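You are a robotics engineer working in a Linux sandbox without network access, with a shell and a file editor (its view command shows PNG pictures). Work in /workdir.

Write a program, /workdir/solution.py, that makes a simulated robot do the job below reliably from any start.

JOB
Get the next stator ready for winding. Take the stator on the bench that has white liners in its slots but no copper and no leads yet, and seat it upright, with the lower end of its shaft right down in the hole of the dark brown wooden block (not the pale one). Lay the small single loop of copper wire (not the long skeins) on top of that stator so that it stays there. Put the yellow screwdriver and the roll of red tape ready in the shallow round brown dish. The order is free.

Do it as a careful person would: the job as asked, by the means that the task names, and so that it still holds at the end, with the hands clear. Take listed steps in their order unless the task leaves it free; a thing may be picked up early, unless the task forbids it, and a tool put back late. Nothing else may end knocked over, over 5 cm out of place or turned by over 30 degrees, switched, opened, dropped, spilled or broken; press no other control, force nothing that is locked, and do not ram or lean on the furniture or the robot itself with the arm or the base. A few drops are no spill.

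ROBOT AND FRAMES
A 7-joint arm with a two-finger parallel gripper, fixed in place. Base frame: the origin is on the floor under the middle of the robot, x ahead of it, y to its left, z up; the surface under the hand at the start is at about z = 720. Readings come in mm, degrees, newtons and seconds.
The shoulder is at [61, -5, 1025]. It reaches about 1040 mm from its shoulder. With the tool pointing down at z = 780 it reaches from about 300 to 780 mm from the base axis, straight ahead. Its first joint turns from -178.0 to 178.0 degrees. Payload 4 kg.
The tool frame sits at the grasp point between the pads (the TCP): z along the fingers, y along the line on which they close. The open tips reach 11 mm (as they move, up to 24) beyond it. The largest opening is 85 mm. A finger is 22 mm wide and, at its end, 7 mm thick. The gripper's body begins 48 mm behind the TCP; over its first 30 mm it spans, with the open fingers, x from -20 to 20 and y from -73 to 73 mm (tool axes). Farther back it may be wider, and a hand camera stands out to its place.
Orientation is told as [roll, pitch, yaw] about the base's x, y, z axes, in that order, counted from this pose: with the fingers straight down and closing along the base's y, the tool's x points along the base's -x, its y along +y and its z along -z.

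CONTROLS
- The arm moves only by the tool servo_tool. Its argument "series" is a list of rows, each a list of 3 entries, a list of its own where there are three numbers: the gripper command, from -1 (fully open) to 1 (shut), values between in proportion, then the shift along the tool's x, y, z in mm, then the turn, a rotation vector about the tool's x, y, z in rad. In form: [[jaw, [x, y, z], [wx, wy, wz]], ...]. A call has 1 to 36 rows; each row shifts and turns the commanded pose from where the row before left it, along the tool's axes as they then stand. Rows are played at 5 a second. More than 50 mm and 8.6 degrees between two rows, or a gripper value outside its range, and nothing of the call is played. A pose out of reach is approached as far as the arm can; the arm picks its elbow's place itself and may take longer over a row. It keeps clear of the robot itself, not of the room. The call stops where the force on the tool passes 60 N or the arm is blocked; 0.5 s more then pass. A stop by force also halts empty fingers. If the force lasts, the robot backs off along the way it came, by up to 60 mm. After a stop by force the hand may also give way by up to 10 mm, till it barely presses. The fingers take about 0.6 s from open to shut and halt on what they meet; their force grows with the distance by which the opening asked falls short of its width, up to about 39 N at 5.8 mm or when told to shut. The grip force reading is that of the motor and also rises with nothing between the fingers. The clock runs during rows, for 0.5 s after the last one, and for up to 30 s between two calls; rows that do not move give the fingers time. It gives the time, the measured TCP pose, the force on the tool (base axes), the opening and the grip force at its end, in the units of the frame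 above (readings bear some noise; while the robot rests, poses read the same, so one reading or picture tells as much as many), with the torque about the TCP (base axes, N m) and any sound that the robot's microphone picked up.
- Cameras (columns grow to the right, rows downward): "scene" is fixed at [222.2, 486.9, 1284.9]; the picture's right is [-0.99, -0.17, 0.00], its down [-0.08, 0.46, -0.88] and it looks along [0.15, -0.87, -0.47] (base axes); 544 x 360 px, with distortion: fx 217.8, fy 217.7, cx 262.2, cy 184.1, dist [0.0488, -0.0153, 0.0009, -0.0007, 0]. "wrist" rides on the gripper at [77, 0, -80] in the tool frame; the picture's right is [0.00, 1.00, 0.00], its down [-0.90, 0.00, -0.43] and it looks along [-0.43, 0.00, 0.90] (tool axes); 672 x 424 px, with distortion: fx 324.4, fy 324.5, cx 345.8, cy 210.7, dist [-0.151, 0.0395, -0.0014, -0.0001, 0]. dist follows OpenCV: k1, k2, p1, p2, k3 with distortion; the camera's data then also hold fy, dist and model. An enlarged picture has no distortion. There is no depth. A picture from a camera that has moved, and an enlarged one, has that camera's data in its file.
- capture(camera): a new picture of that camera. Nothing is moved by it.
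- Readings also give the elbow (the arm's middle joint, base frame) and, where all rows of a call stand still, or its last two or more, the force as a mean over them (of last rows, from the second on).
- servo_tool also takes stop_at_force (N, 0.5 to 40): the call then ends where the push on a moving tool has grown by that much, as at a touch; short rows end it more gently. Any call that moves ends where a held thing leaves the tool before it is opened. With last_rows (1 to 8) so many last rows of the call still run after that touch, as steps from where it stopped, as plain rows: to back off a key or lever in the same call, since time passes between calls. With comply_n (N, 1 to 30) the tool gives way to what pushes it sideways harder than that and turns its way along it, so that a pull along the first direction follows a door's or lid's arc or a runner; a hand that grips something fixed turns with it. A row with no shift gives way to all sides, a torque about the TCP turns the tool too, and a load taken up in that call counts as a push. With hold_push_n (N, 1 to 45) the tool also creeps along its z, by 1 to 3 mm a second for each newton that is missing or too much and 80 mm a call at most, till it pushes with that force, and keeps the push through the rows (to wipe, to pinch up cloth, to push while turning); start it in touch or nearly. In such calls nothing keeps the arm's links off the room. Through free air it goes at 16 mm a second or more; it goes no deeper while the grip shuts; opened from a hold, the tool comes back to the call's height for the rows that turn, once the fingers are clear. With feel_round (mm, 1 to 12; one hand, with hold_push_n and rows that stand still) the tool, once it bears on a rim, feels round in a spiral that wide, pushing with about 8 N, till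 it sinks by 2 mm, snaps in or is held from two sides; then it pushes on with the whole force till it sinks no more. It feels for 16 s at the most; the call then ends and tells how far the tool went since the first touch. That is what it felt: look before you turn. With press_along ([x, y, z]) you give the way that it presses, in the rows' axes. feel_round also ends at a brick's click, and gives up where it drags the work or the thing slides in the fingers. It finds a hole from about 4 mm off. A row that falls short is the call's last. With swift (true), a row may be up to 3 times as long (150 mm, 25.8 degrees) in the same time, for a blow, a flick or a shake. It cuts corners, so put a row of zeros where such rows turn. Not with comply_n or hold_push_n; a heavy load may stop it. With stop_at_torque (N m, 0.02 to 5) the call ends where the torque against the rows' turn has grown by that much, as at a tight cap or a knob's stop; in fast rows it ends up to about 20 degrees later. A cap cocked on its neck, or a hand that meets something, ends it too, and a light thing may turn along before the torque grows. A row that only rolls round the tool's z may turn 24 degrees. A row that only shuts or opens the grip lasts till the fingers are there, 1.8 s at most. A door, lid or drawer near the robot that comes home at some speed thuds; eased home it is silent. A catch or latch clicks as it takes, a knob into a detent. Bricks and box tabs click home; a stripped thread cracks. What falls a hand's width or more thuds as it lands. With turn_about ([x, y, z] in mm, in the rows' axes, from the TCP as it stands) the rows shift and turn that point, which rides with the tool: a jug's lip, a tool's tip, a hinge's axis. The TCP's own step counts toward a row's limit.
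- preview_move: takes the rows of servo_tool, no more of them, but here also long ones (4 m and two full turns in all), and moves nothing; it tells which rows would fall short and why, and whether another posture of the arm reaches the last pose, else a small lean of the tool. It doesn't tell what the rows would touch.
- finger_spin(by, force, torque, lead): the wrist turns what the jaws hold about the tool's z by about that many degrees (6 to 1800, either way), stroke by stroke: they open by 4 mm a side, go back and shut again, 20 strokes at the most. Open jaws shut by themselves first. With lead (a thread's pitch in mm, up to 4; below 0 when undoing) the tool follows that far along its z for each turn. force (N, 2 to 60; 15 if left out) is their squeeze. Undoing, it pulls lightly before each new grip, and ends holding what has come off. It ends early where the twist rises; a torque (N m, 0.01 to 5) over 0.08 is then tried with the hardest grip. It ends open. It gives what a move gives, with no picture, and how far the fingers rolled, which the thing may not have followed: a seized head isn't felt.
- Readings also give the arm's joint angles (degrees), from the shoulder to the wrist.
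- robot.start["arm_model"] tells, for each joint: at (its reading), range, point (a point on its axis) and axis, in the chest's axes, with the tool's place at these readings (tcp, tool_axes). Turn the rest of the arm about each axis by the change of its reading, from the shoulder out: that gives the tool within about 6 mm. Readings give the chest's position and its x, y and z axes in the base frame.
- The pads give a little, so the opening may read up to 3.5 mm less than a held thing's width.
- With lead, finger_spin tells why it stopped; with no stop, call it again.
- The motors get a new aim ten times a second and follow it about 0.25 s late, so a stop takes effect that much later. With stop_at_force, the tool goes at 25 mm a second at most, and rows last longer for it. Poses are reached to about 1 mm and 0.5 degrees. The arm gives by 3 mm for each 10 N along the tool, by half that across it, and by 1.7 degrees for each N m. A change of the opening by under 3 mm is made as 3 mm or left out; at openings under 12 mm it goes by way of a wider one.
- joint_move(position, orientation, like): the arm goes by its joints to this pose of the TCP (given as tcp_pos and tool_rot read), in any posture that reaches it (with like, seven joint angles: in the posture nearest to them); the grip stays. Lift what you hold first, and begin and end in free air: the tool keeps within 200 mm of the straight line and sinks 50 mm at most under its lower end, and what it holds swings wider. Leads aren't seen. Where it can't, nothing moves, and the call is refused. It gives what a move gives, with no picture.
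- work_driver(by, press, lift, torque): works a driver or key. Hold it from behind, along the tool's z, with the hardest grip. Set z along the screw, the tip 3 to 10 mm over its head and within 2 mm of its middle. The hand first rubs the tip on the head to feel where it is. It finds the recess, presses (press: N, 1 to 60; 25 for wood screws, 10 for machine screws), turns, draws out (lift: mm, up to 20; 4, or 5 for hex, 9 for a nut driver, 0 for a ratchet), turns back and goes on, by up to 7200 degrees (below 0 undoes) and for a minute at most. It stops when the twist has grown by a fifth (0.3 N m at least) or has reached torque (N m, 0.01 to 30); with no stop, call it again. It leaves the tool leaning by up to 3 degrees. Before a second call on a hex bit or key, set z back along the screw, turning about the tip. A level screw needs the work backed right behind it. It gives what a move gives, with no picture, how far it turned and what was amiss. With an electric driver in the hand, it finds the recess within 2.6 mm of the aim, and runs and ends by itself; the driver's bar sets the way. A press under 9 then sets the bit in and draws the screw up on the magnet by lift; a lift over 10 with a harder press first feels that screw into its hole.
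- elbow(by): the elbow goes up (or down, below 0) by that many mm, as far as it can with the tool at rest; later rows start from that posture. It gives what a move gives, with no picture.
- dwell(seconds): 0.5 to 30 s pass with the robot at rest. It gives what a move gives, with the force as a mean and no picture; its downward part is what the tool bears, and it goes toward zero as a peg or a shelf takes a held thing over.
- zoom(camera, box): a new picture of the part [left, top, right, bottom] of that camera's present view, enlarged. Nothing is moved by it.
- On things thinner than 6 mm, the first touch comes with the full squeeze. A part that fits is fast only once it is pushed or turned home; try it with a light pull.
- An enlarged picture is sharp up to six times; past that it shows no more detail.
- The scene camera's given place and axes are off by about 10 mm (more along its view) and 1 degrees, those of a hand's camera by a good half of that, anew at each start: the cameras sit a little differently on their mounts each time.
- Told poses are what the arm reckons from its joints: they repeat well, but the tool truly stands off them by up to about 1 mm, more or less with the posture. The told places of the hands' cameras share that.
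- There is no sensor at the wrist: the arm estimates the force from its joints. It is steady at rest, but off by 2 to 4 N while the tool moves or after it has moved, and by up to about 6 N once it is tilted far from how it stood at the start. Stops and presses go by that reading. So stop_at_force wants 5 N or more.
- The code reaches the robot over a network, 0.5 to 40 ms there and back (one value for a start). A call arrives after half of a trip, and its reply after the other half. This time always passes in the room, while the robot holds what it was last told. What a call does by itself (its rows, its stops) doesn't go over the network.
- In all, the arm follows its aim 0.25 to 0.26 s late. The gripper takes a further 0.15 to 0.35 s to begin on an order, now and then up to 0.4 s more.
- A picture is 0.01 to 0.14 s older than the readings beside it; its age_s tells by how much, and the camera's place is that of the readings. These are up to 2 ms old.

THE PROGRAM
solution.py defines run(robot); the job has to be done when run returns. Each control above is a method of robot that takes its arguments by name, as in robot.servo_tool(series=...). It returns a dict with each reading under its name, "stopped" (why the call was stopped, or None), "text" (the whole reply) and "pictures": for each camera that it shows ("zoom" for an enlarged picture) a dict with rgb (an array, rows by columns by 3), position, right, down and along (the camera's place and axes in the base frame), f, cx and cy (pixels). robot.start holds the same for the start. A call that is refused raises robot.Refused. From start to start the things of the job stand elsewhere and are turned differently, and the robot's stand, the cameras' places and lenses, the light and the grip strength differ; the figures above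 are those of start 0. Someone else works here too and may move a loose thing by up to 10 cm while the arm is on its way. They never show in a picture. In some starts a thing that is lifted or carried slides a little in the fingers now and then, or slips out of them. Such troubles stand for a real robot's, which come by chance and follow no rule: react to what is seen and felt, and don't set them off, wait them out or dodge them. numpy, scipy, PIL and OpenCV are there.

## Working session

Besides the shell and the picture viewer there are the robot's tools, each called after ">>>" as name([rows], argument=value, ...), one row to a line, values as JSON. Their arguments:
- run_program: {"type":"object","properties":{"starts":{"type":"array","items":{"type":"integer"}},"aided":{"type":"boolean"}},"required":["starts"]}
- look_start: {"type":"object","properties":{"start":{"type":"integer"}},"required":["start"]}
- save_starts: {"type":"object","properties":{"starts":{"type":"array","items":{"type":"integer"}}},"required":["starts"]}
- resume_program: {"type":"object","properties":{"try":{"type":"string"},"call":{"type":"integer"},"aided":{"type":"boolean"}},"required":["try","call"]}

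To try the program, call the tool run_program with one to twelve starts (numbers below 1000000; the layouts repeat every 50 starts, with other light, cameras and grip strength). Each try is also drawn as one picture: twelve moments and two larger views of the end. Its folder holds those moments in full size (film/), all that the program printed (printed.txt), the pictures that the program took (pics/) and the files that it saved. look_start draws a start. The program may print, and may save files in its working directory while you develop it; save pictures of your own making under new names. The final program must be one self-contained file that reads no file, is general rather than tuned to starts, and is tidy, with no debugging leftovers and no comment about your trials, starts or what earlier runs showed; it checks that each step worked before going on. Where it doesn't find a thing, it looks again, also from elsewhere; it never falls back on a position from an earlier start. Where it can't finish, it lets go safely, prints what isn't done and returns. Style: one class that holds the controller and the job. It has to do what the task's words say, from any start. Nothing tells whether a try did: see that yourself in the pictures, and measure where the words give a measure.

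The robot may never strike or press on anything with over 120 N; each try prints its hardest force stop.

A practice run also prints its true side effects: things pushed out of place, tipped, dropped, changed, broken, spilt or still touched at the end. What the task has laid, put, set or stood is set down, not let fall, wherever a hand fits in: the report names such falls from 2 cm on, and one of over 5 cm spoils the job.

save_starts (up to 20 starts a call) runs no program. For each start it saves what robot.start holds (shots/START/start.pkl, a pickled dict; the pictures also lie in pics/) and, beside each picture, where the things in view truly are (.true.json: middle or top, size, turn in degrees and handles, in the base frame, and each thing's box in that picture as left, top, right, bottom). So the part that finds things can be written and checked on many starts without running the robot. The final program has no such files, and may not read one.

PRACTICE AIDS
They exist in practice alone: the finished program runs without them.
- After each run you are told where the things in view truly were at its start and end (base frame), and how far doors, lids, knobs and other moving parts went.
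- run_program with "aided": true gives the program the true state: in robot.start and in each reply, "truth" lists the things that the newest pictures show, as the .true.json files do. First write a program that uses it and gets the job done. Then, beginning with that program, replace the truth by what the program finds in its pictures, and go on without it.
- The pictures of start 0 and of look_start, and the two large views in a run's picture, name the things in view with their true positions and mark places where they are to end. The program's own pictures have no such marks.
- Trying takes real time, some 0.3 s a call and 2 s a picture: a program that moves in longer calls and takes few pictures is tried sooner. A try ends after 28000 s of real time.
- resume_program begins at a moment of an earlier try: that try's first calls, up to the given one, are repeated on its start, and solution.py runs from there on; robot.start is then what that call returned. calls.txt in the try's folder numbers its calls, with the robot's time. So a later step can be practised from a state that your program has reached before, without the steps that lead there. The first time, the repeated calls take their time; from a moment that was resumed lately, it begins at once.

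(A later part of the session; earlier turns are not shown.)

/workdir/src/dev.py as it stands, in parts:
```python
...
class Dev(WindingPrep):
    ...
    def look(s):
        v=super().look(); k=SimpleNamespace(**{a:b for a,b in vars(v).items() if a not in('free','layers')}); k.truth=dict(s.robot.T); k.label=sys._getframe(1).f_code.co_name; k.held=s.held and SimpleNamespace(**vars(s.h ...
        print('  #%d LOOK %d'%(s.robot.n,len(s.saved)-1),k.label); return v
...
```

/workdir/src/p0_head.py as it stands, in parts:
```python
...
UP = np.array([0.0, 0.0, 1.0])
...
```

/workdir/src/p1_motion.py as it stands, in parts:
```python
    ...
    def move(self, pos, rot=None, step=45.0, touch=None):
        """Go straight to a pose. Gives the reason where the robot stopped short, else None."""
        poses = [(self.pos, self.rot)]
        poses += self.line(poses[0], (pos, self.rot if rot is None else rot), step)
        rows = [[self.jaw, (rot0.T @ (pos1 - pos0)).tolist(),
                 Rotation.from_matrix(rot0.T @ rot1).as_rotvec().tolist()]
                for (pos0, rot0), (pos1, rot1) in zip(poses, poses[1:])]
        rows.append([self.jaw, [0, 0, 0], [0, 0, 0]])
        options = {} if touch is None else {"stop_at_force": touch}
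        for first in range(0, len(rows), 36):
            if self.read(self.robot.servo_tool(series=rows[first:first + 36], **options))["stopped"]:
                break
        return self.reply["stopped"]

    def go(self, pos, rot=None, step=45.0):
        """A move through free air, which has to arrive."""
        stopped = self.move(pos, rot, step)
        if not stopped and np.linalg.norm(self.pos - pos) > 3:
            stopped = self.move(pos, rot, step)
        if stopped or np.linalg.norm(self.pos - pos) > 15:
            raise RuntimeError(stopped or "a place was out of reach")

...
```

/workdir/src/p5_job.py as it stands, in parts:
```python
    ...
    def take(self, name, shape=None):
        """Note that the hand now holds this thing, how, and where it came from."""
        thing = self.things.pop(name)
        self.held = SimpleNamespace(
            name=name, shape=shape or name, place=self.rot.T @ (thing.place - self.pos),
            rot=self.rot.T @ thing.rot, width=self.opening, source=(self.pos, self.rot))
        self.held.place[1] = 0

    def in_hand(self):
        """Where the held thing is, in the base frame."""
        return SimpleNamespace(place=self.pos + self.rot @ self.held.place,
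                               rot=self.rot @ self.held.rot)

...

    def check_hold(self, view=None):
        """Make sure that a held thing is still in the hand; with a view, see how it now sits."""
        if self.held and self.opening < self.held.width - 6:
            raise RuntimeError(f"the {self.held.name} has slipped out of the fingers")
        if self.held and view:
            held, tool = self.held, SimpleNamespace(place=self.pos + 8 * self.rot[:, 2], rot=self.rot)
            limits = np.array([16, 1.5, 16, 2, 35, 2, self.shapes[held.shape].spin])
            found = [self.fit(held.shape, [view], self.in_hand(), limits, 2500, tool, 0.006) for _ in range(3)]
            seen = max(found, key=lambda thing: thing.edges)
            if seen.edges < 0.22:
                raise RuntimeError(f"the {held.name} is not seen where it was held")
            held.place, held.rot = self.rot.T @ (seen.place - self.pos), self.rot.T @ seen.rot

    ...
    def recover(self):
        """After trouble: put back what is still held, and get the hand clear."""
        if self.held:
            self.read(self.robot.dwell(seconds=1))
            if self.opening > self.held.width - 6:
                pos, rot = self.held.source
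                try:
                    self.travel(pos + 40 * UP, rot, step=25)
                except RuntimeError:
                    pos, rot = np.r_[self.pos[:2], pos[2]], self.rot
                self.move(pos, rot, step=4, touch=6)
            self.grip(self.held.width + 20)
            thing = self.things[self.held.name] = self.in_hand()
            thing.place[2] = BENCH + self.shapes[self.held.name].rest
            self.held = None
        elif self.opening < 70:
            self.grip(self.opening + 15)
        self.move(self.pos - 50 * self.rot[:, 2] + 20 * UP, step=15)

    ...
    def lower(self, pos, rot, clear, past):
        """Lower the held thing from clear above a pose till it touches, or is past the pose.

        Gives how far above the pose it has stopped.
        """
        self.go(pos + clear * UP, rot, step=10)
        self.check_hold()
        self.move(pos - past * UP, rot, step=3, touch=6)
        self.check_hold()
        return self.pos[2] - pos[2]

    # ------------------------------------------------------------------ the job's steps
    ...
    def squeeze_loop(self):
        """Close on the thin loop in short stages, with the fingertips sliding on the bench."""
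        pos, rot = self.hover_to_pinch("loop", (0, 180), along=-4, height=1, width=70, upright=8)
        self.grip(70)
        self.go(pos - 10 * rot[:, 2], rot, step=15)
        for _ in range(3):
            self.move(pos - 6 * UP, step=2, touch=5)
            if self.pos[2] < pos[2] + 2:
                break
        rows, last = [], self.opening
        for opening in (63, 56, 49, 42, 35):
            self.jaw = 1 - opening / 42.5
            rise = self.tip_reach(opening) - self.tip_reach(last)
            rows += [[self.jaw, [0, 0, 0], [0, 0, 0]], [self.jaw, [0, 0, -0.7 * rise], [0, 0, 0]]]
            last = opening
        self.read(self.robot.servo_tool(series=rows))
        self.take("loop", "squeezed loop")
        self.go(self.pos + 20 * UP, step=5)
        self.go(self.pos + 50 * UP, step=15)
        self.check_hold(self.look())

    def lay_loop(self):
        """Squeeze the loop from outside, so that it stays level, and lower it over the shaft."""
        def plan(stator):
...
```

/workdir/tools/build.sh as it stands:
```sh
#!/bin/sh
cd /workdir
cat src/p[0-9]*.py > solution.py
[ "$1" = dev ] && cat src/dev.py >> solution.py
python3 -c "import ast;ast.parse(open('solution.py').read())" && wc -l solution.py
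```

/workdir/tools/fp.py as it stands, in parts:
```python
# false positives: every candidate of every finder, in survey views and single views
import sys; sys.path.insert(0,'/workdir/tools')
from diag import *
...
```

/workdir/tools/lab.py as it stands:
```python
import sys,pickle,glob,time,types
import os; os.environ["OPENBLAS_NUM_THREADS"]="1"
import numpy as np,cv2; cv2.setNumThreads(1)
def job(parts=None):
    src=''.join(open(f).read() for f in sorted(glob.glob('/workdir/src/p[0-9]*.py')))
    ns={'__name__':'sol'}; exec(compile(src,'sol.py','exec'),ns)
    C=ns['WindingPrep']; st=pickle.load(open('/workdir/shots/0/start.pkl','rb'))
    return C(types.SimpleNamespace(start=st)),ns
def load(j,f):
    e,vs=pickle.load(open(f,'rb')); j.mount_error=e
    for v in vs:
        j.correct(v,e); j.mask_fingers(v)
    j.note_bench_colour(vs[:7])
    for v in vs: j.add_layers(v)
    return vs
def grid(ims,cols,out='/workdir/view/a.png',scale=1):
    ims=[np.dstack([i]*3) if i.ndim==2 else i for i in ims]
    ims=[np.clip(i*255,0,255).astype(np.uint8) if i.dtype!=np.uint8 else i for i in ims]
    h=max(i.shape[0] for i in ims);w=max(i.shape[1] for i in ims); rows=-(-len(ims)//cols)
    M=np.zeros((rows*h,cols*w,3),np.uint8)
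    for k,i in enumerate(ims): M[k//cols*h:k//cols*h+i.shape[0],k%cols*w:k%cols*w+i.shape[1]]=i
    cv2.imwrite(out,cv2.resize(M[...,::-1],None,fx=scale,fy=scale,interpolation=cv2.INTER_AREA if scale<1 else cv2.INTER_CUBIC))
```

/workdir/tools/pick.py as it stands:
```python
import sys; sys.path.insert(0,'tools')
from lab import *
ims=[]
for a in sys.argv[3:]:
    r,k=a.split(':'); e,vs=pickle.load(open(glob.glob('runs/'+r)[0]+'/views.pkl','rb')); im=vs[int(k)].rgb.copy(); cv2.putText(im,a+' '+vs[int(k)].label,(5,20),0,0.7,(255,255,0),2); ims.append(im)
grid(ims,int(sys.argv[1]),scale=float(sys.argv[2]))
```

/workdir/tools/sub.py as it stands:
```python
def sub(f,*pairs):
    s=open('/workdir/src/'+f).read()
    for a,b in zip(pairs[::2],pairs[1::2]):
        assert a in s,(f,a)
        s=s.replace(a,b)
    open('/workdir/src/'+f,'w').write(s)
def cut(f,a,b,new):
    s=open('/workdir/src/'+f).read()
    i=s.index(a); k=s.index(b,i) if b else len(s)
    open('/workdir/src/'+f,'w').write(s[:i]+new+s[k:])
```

```bash
cd /workdir && tools/sm 019 | cut -c1-1100; tools/lg 019_start26 83 122 | sed 's/ q \[[^]]*\]//' | cut -c1-130
```

```text
== 019_start15
H tape m [1.6 0.2 -1.3] t [-2 -2.4 -1.9] e0.72 p0.88;L 2.2;H screwdriver m [2.4 0.1 0.6] t [-1.3 -1.7 0.8] e0.63 p0.68;L -0.6;H stator m [-0.7 0.7 7.7] t [4.3 6.2 -2.4] e0.49 p0.87;H stator m [-0 -0.4 0.2] t [-0.2 0.2 -0.2] e0.34 p0.87;L 2.2;H loop m [0.9 0.7 0.1] t [-1.3 1.5 0.6] e0.53 p0.83;H loop m [0.1 0.2 0.2] t [0.8 1 -1.1] e0.59 p0.79;L 1.2;C loop True [8.8 9.2 16.5 8.6 5.5 15.8];C loop True [8.4 8.5 17.8 8.5 2.6 19.8];The job is done.;
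== 019_start18
With the tape: the fingers missed the tape.;NOTE tape False;C tape False ;H tape m [2.7 -0.7 -3.5] t [-0.8 -0.7 -1.9] e0.73 p0.84;L 4.9;H screwdriver m [1.2 0.3 -3] t [-0.1 -1.9 0.6] e0.61 p0.62;L 2.4;H stator m [3 0.1 7.5] t [1.6 10.8 -1] e0.45 p0.87;H stator m [-4.9 0.3 0.8] t [0.2 -2.6 -0] e0.30 p0.87;L 2.8;H loop m [0.6 0.6 -0.4] t [-0.6 1.9 0.3] e0.58 p0.85;H loop m [0.7 -0.3 -0.2] t [-0.2 -0.9 -1.5] e0.68 p0.84;L 0.5;C loop True [8.9 10.5 17.4 2.9 19.6 18.9];C loop True [9 10.4 16.3 1.9 15 26.1];The job is done.;
== 019_start23
 #4 joint t=11 [520.4 -99.7 1029.8] [0 -0 180] op 85.3 F [0 0.6 0] ;H tape m [1.1 -0.3 -2.7] t [0.1 -1.9 -0.3] e0.72 p0.89;L 4.3;H screwdriver m [0.8 -0.6 1.2] t [-0.5 -4.9 -0.9] e0.42 p0.78;L -1.8;H stator m [0.7 -0.3 3.6] t [1.7 4.8 -0.9] e0.43 p0.87;H stator m [0.1 0 0.2] t [0.1 0.2 -0.2] e0.30 p0.87;L 2.7;H loop m [4.2 -1.6 -5] t [1.6 8.4 3.8] e0.40 p0.50;H loop m [1.6 -0.2 -2.3] t [0.4 0.8 0.7] e0.41 p0.50;L 3.6;C loop True [8.5 9.2 12.3 4.8 15.3 20.9];C loop True [8.6 10.6 11 11.3 11 21.1];The job is done.;
== 019_start26
H tape m [1.5 0.9 -2.2] t [-0.7 0.3 0.4] e0.70 p0.83;L 5.9;H screwdriver m [0.2 1.3 0.6] t [-0.5 -4.5 2.7] e0.42 p0.65;L -0.9;H stator m [0.1 0.6 -0.2] t [0.1 -0.6 0.1] e0.48 p0.87;H stator m [0.1 0.1 0.1] t [0.1 0.1 -0.2] e0.32 p0.87;L 1.6;H loop m [5.4 -1.6 6.1] t [1.9 19.8 2.3] e0.41 p0.76; #98 servo t=182 [464.1 114.8 935] [0 -8 -27] op 35.2 F [-0.1 -0.4 -0.2] stopped in row 8: the held thing left;With the loop: stopped in row 8: the held thing left the tool; the commanded pose is now the measured one.;NOTE loop False;NOTE loop False;NOTE loop False;NOTE loop False;NOTE loop False;NOTE loop False;NOTE loop False;NOTE loop False;NOTE loop False;With the loop: the loop is not to be found.;NOTE loop False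;NOTE loop False;NOTE loop False;NOTE loop False;NOTE loop False;NOTE loop False;NOTE loop False;With the loop: the loop is not to be found.;NOTE loop False;NOTE loop False;NOTE loop False;NOTE loop False;NOTE loop False;NOTE loop False;NOTE loop False;With the loop: the loop is not to be found.;NOTE loop False;NOTE loop False;NOTE loop False;NOTE loop False;NOTE loop False;NOTE loo
== 019_start27
With the tape: the fingers missed the tape.;NOTE tape False;C tape False ;H tape m [1.9 0.2 -2.1] t [-0.1 -0.3 0.9] e0.73 p0.86;L 3.6;H screwdriver m [-3.5 1.5 5.1] t [-1.6 -7.3 2.3] e0.46 p0.76;L -2.0;H stator m [3.7 0 6.9] t [-1.4 9.9 0.7] e0.48 p0.87;H stator m [0.2 0.5 0.3] t [-0.1 0.2 -0] e0.36 p0.87;L 1.9;H loop m [0.3 0.1 -0.1] t [-0.1 0.6 0.2] e0.59 p0.80;H loop m [1.7 0.3 -0] t [-1.2 -0.9 -0] e0.68 p0.83;L 1.0;C loop True [6.4 7.9 14.4 2.2 11.2 15.4];C loop True [7.7 7.8 15.7 1.4 6.8 20.3];The job is done.;
== 019_start38
 #4 joint t=12 [520.1 -100 1029.9] [-0 -0 -180] op 85.3 F [0.2 2 0.4] ;H tape m [0.4 0.7 -1.1] t [-0.2 -0.4 -1.2] e0.78 p0.86;L 2.8;H screwdriver m [0.1 0 1.2] t [0.9 -6.1 0.2] e0.54 p0.73;L 3.1;H stator m [0.3 0.8 1.1] t [-1.4 1.6 0.9] e0.46 p0.87;H stator m [-0.2 0.2 -0.1] t [0.1 0.1 -0.3] e0.34 p0.87;L 1.0;H loop m [7.5 -1.5 0.3] t [0.7 24.2 1.8] e0.41 p0.76;H loop m [-5.9 1.6 -4.6] t [-3.3 11.1 -2.3] e0.39 p0.65; #104 servo t=211 [427.2 132.6 827.2] [0 -8 -28] op 33.9 F [1 0.7 -0.7] stopped in row 22: the held thing left;L 0.7;C loop True [3.8 8 14.6 8.5 15.3 7.8];C loop True [7 7.2 12.5 9.8 14.8 18.1];The job is done.;
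 #83 servo t=154 [428.9 86 896.9] [0 60 -92] op 84.9 F [0.3 6.4 0.2] 
 #84 servo t=157 [431.7 125.5 953] [0 15 -100] op 84.9 F [0.7 0.2 0.1] 
 truth lined stator [431.0, 130.0, 802.0] 40.0 0
 #85 LOOK 17 overlook
NOTE stator (([431.6, 130.4, 785.3]), 'yaw 14 tilt 0.1 p0.85 e0.53')
CONFIRM stator True 
 #86 servo t=161 [431.3 125.3 953] [0 15 -100] op 84.9 F [1.2 1.1 0.6] 
 #87 servo t=164 [704.6 14.6 801.4] [-0 -4 1] op 84.9 F [-1.6 -1.1 0] 
 #88 servo t=165 [706.5 15.5 803.2] [0 -4 1] op 84.9 F [-1.6 -1 0.2] 
 #89 LOOK 18 hover
NOTE loop (([715.3, 16.2, 724]), 'yaw 3 tilt 0.0 p0.86 e0.72')
 #90 servo t=167 [706.4 15.4 803] [0 -4 1] op 70.8 F [-1.6 -1 0.1] 
 #91 servo t=169 [707.5 15.4 748.7] [0 -8 3] op 70.8 F [-1 0 0] 
 #92 servo t=171 [708.6 15.5 738.9] [0 -8 3] op 70.8 F [-0.9 -0.2 0.9] stopped in row 9: the force on the tool changed by as much 
 #93 servo t=175 [709 15.3 745.9] [0 -8 3] op 32.4 F [-0.1 -0.3 2.8] 
 #94 servo t=177 [707.6 15.3 763.6] [-0 -8 3] op 31.5 F [-0.4 0.5 -0.9] 
 #95 servo t=178 [708.2 15.7 813.5] [-0 -8 3] op 31.5 F [0.3 -0.3 -1.4] 
 truth small copper coil [702.0, 13.0, 777.0] None None
 #96 LOOK 19 squeeze_loop
HOLD loop [2.3 -1.6 28.7] moved [5.4 -1.6 6.1] turned [1.9 19.8 2.3] e0.41 p0.76
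 #97 servo t=180 [708.1 15.7 825.5] [-0 -8 3] op 31.5 F [1.4 0.3 -0.9] 
 #98 servo t=182 [464.1 114.8 935] [0 -8 -27] op 35.2 F [-0.1 -0.4 -0.2] stopped in row 8: the held thing left the tool; the comma
With the loop: stopped in row 8: the held thing left the tool; the commanded pose is now the measured one.
 #99 dwell t=183 [464.4 115.2 935] [0 -8 -27] op 35.2 F [0.4 -0.1 -0.6] 
 #100 servo t=186 [708.2 14 833.6] [-0 -8 3] op 35.2 F [-1.3 1.1 0.7] 
 #101 servo t=188 [709.5 16 787] [0 -9 3] op 35.2 F [-0.6 0 -1.4] 
 #102 servo t=190 [709.7 14.5 745.9] [0 -9 3] op 35.6 F [0.1 -1.3 3.8] 
 #103 servo t=192 [709.1 14.8 745.4] [-0 -8 3] op 52.4 F [-0.1 -0.8 2] 
 #104 servo t=194 [701.9 14.4 815.1] [-0 -8 3] op 52.4 F [-0.5 1.3 -1.2] 
 #105 servo t=195 [701.9 14.4 815.1] [-0 -8 3] op 85.1 F [-0.4 1.3 -1.2] 
 #106 servo t=197 [434.3 125.3 953.7] [0 15 -40] op 85.1 F [1.8 -0.2 -1] 
 #107 servo t=198 [436.4 126.8 953.4] [0 16 -40] op 85.1 F [0 -0.4 -0.1] 
 truth small copper coil [494.0, 102.0, 760.0] None None
 #108 LOOK 20 overlook
NOTE stator (([431.3, 130.4, 784.8]), 'yaw -11 tilt 0.2 p0.88 e0.56')
NOTE loop False
 #109 servo t=203 [436.3 126.8 953.5] [0 16 -40] op 85.1 F [0.1 -0.4 0] 
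 #110 servo t=205 [710.2 8 892.1] [-0 16 -100] op 85.1 F [0.3 3.3 1] 
 #111 LOOK 21 overlook
NOTE loop False
 #112 servo t=208 [726.8 19.8 1020.8] [-0 15 -160] op 85.1 F [1 0.8 -1.5] 
 #113 LOOK 22 overlook
NOTE loop False
 #114 servo t=214 [444.7 -443.5 1038.8] [0 16 135] op 85.1 F [0 -2 0] 
 #115 servo t=215 [444.8 -444.8 1036.9] [0 16 135] op 85.1 F [-1.2 -1.9 1.8] 
 #116 LOOK 23 look_over_bench
 #117 servo t=218 [440.7 -39.1 1034.6] [0 15 -180] op 85.1 F [-1.2 -0.2 0.2] 
 #118 servo t=218 [440.9 -40.4 1036.6] [0 15 -180] op 85.1 F [0 -0.1 -2.1] 
 #119 LOOK 24 look_over_bench
 #120 servo t=222 [679 -64.2 1011.4] [-0 30 110] op 85.1 F [0.5 -1.2 1] 
 #121 LOOK 25 look_over_bench
 #122 servo t=225 [701 30.9 958.1] [-0 40 180] op 85.1 F [-1.2 -0.5 0.3] 
```

```bash
cd /workdir && for d in runs/016* runs/019*; do echo -n "$(basename $d) "; grep -a -B6 "LOOK.*squeeze_loop" $d/log.txt | grep -a "#" | sed -n '2,3p' | sed 's/ q \[[^]]*\]//; s/servo t=[0-9]*//; s/#[0-9]*//; s/F \[.*//' | tr -s ' ' | tr '\n' ' '; grep -a -m1 "HOLD loop" $d/log.txt | tr -s ' ' | cut -d']' -f2-; done; python3 tools/pick.py 2 0.8 019_start26:19 019_start26:20 019_start38:19 019_start23:19
```

```text
016_start14  [711.3 -34. 762.3] [0. 0. 3.] op 32.7   [711.8 -33.9 812.5] [0. 0. 3.] op 32.7   moved [0.5 0.5 1.7] turned [ 0.4 0.8 -0.2] e0.51 p0.84
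016_start15  [710.1 66.1 762.1] [-0. -0. 3.] op 34.1   [710. 66.3 811.8] [-0. -0. 3.] op 34.1   moved [ 2.3 1.4 -0.7] turned [-0.4 2. 0.1] e0.54 p0.81
016_start16  [712.4 -35. 762.3] [-0. 0. 2.] op 35.2   [712.4 -34. 812.1] [-0. 0. 2.] op 35.2   moved [ 4.3 -0.1 -2.3] turned [-0.1 4. 0.2] e0.49 p0.83
016_start17  [711.6 -34.4 762.4] [ 0. -0. 3.] op 35.2   [712. -34.6 812.6] [-0. 0. 3.] op 35.2   moved [ 2.3 0.3 -0.9] turned [-1. 2.2 1. ] e0.52 p0.85
016_start18  [710.3 -33. 737.6] [-0. -0. 4.] op 70.8   [710.5 -33.7 744.4] [ 0. -0. 4.] op 34.7   moved [ 1.7 0.8 -0.6] turned [-0.7 1.3 -0.7] e0.62 p0.80
016_start19  [712.3 -34.4 762.9] [-0. -0. 3.] op 34.4   [712.1 -34. 812.9] [-0. -0. 3.] op 34.4   moved [ 2.8 0.3 -0.7] turned [-0.5 1.3 0.2] e0.57 p0.81
016_start20  [712.3 -33.9 763.2] [-0. -0. 3.] op 32.6   [712.5 -33.4 812.6] [-0. 0. 3.] op 32.6   moved [ 2.9 0.5 -0.6] turned [-0.6 -0.5 -1.5] e0.58 p0.88
016_start21  [710.9 -33.1 812.3] [-0. -0. 3.] op 32.6   LOOK 19 squeeze_loop  moved [ 1.6 0.7 -0.6] turned [-1.3 0.6 -1. ] e0.59 p0.80
016_start22  [712.2 -34.9 812.8] [0. 0. 3.] op 32.5   LOOK 19 squeeze_loop  moved [0.7 0. 1.1] turned [-0.8 0. -0.1] e0.53 p0.86
016_start23 016_start24  [710.7 -33.3 762.3] [ 0. -0. 3.] op 34.0   [710.3 -33.4 812.7] [ 0. -0. 3.] op 34.0   moved [ 2.5 0.4 -0.5] turned [-0.9 0.4 -0.4] e0.64 p0.82
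016_start25  [711.5 -36. 761.7] [ 0. -0. 3.] op 31.8   [711.7 -35.5 812.3] [ 0. -0. 3.] op 31.8   moved [ 1.8 -1. 2.4] turned [-0.2 -2.4 -2.3] e0.57 p0.81
019_start15  [708.7 67.1 737.8] [ 0. -4. 2.] op 70.8   [709. 66.1 744.7] [ 0. -4. 2.] op 33.7   moved [0.9 0.7 0.1] turned [-1.3 1.5 0.6] e0.53 p0.83
019_start18  [709. -34.7 738.4] [ 0. -4. 3.] op 70.3   [709. -33.1 745. ] [ 0. -4. 3.] op 33.9   moved [ 0.6 0.6 -0.4] turned [-0.6 1.9 0.3] e0.58 p0.85
019_start23  [709.3 -34.2 739.6] [ 0. -4. 3.] op 69.8   [709.2 -34.8 746.2] [ 0. -4. 3.] op 34.9   moved [ 4.2 -1.6 -5. ] turned [1.6 8.4 3.8] e0.40 p0.50
019_start26  [708.6 15.5 738.9] [ 0. -8. 3.] op 70.8   [709. 15.3 745.9] [ 0. -8. 3.] op 32.4   moved [ 5.4 -1.6 6.1] turned [ 1.9 19.8 2.3] e0.41 p0.76
019_start27  [709.7 -33.8 738.6] [-0. -4. 4.] op 70.0   [710.5 -34.4 745.4] [ 0. -4. 4.] op 33.2   moved [ 0.3 0.1 -0.1] turned [-0.1 0.6 0.2] e0.59 p0.80
019_start38  [708.6 15.5 739. ] [ 0. -8. 2.] op 70.5   [708.7 14.8 745.7] [ 0. -8. 3.] op 34.8   moved [ 7.5 -1.5 0.3] turned [ 0.7 24.2 1.8] e0.41 p0.76
```

View /workdir/view/a.png

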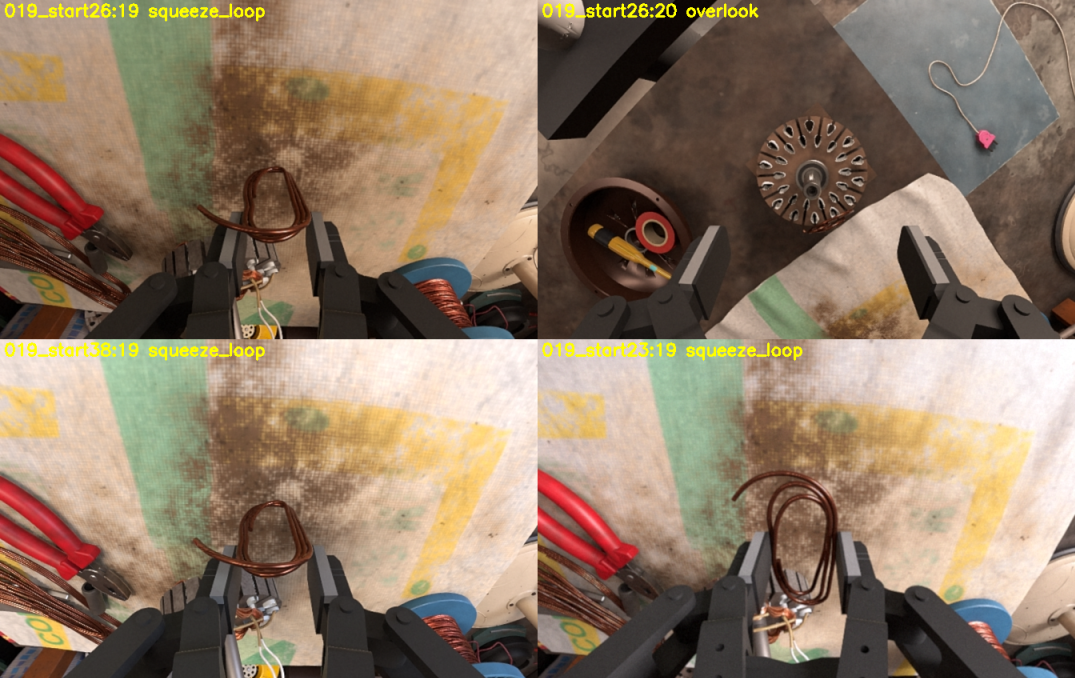

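```bash
cd /workdir && python3 - <<'E'
import sys; sys.path.insert(0,'/workdir/tools')
from sub import *
sub('p1_motion.py','''                break
        return self.reply["stopped"]
''','''                break
        if self.held and "left the tool" in (self.reply["stopped"] or ""):
            self.held.gone = True
        return self.reply["stopped"]
''')
sub('p5_job.py','width=70, upright=8)','width=70, upright=17)',
'width=self.opening, source=(self.pos, self.rot))','width=self.opening, source=(self.pos, self.rot), gone=False)',
'''    def check_hold(self, view=None):''','''    def still_held(self):
        return not self.held.gone and self.opening > self.held.width - 6

    def check_hold(self, view=None):''',
'if self.held and self.opening < self.held.width - 6:','if self.held and not self.still_held():',
'if self.opening > self.held.width - 6:','if self.still_held():',
'''        self.move(pos - past * UP, rot, step=3, touch=6)
        self.check_hold()
''','''        self.move(pos - past * UP, rot, step=3, touch=6)
        if self.pos[2] > pos[2] + 5:
            self.check_hold()
''',
'''        self.go(self.pos + 20 * UP, step=5)
        self.go(self.pos + 50 * UP, step=15)
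        self.check_hold(self.look())
''','''        self.go(self.pos + 20 * UP, step=5)
        self.go(self.pos + 50 * UP, step=15)
        self.check_hold(self.look())
        if self.in_hand().rot[2, 2] < np.cos(np.radians(14)):
            raise RuntimeError("the loop hangs askew in the fingers")
''')
E
grep -n "def lower" -A14 src/p5_job.py; grep -a "left the tool" runs/01[3-6]*/log.txt | grep -av With | sed 's/ q \[[^]]*\]//' | cut -c1-150
```

```text
186:    def lower(self, pos, rot, clear, past):
187-        """Lower the held thing from clear above a pose till it touches, or is past the pose.
188-
189-        Gives how far above the pose it has stopped.
190-        """
191-        self.go(pos + clear * UP, rot, step=10)
192-        self.check_hold()
193-        self.move(pos - past * UP, rot, step=3, touch=6)
194-        if self.pos[2] > pos[2] + 5:
195-            self.check_hold()
196-        return self.pos[2] - pos[2]
197-
198-    # ------------------------------------------------------------------ the job's steps
199-
200-    def lay_in_dish(self, offsets, pitch, wider):
runs/013_start1/log.txt:  #46 servo t=93 [ 669.3 -183.3  814.6] [   0.   -0. -158.] op 0.0 F [ 0.   0.4 -0.7] stopped in row 2: the held thing left th
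runs/015_start13/log.txt:  #41 servo t=89 [ 672.5 -131.7  777.9] [   0.   -0. -158.] op 0.0 F [-0.1  0.6 -1.4] stopped in row 4: the held thing left t
runs/015_start13/log.txt:  #60 servo t=118 [ 554.9 -118.8  813. ] [  3.  -1. 146.] op 0.0 F [ 1.1 -0.5  0.2] stopped in row 9: the held thing left the
```

```bash
cd /workdir && tools/build.sh dev
```

```text
1059 solution.py
```

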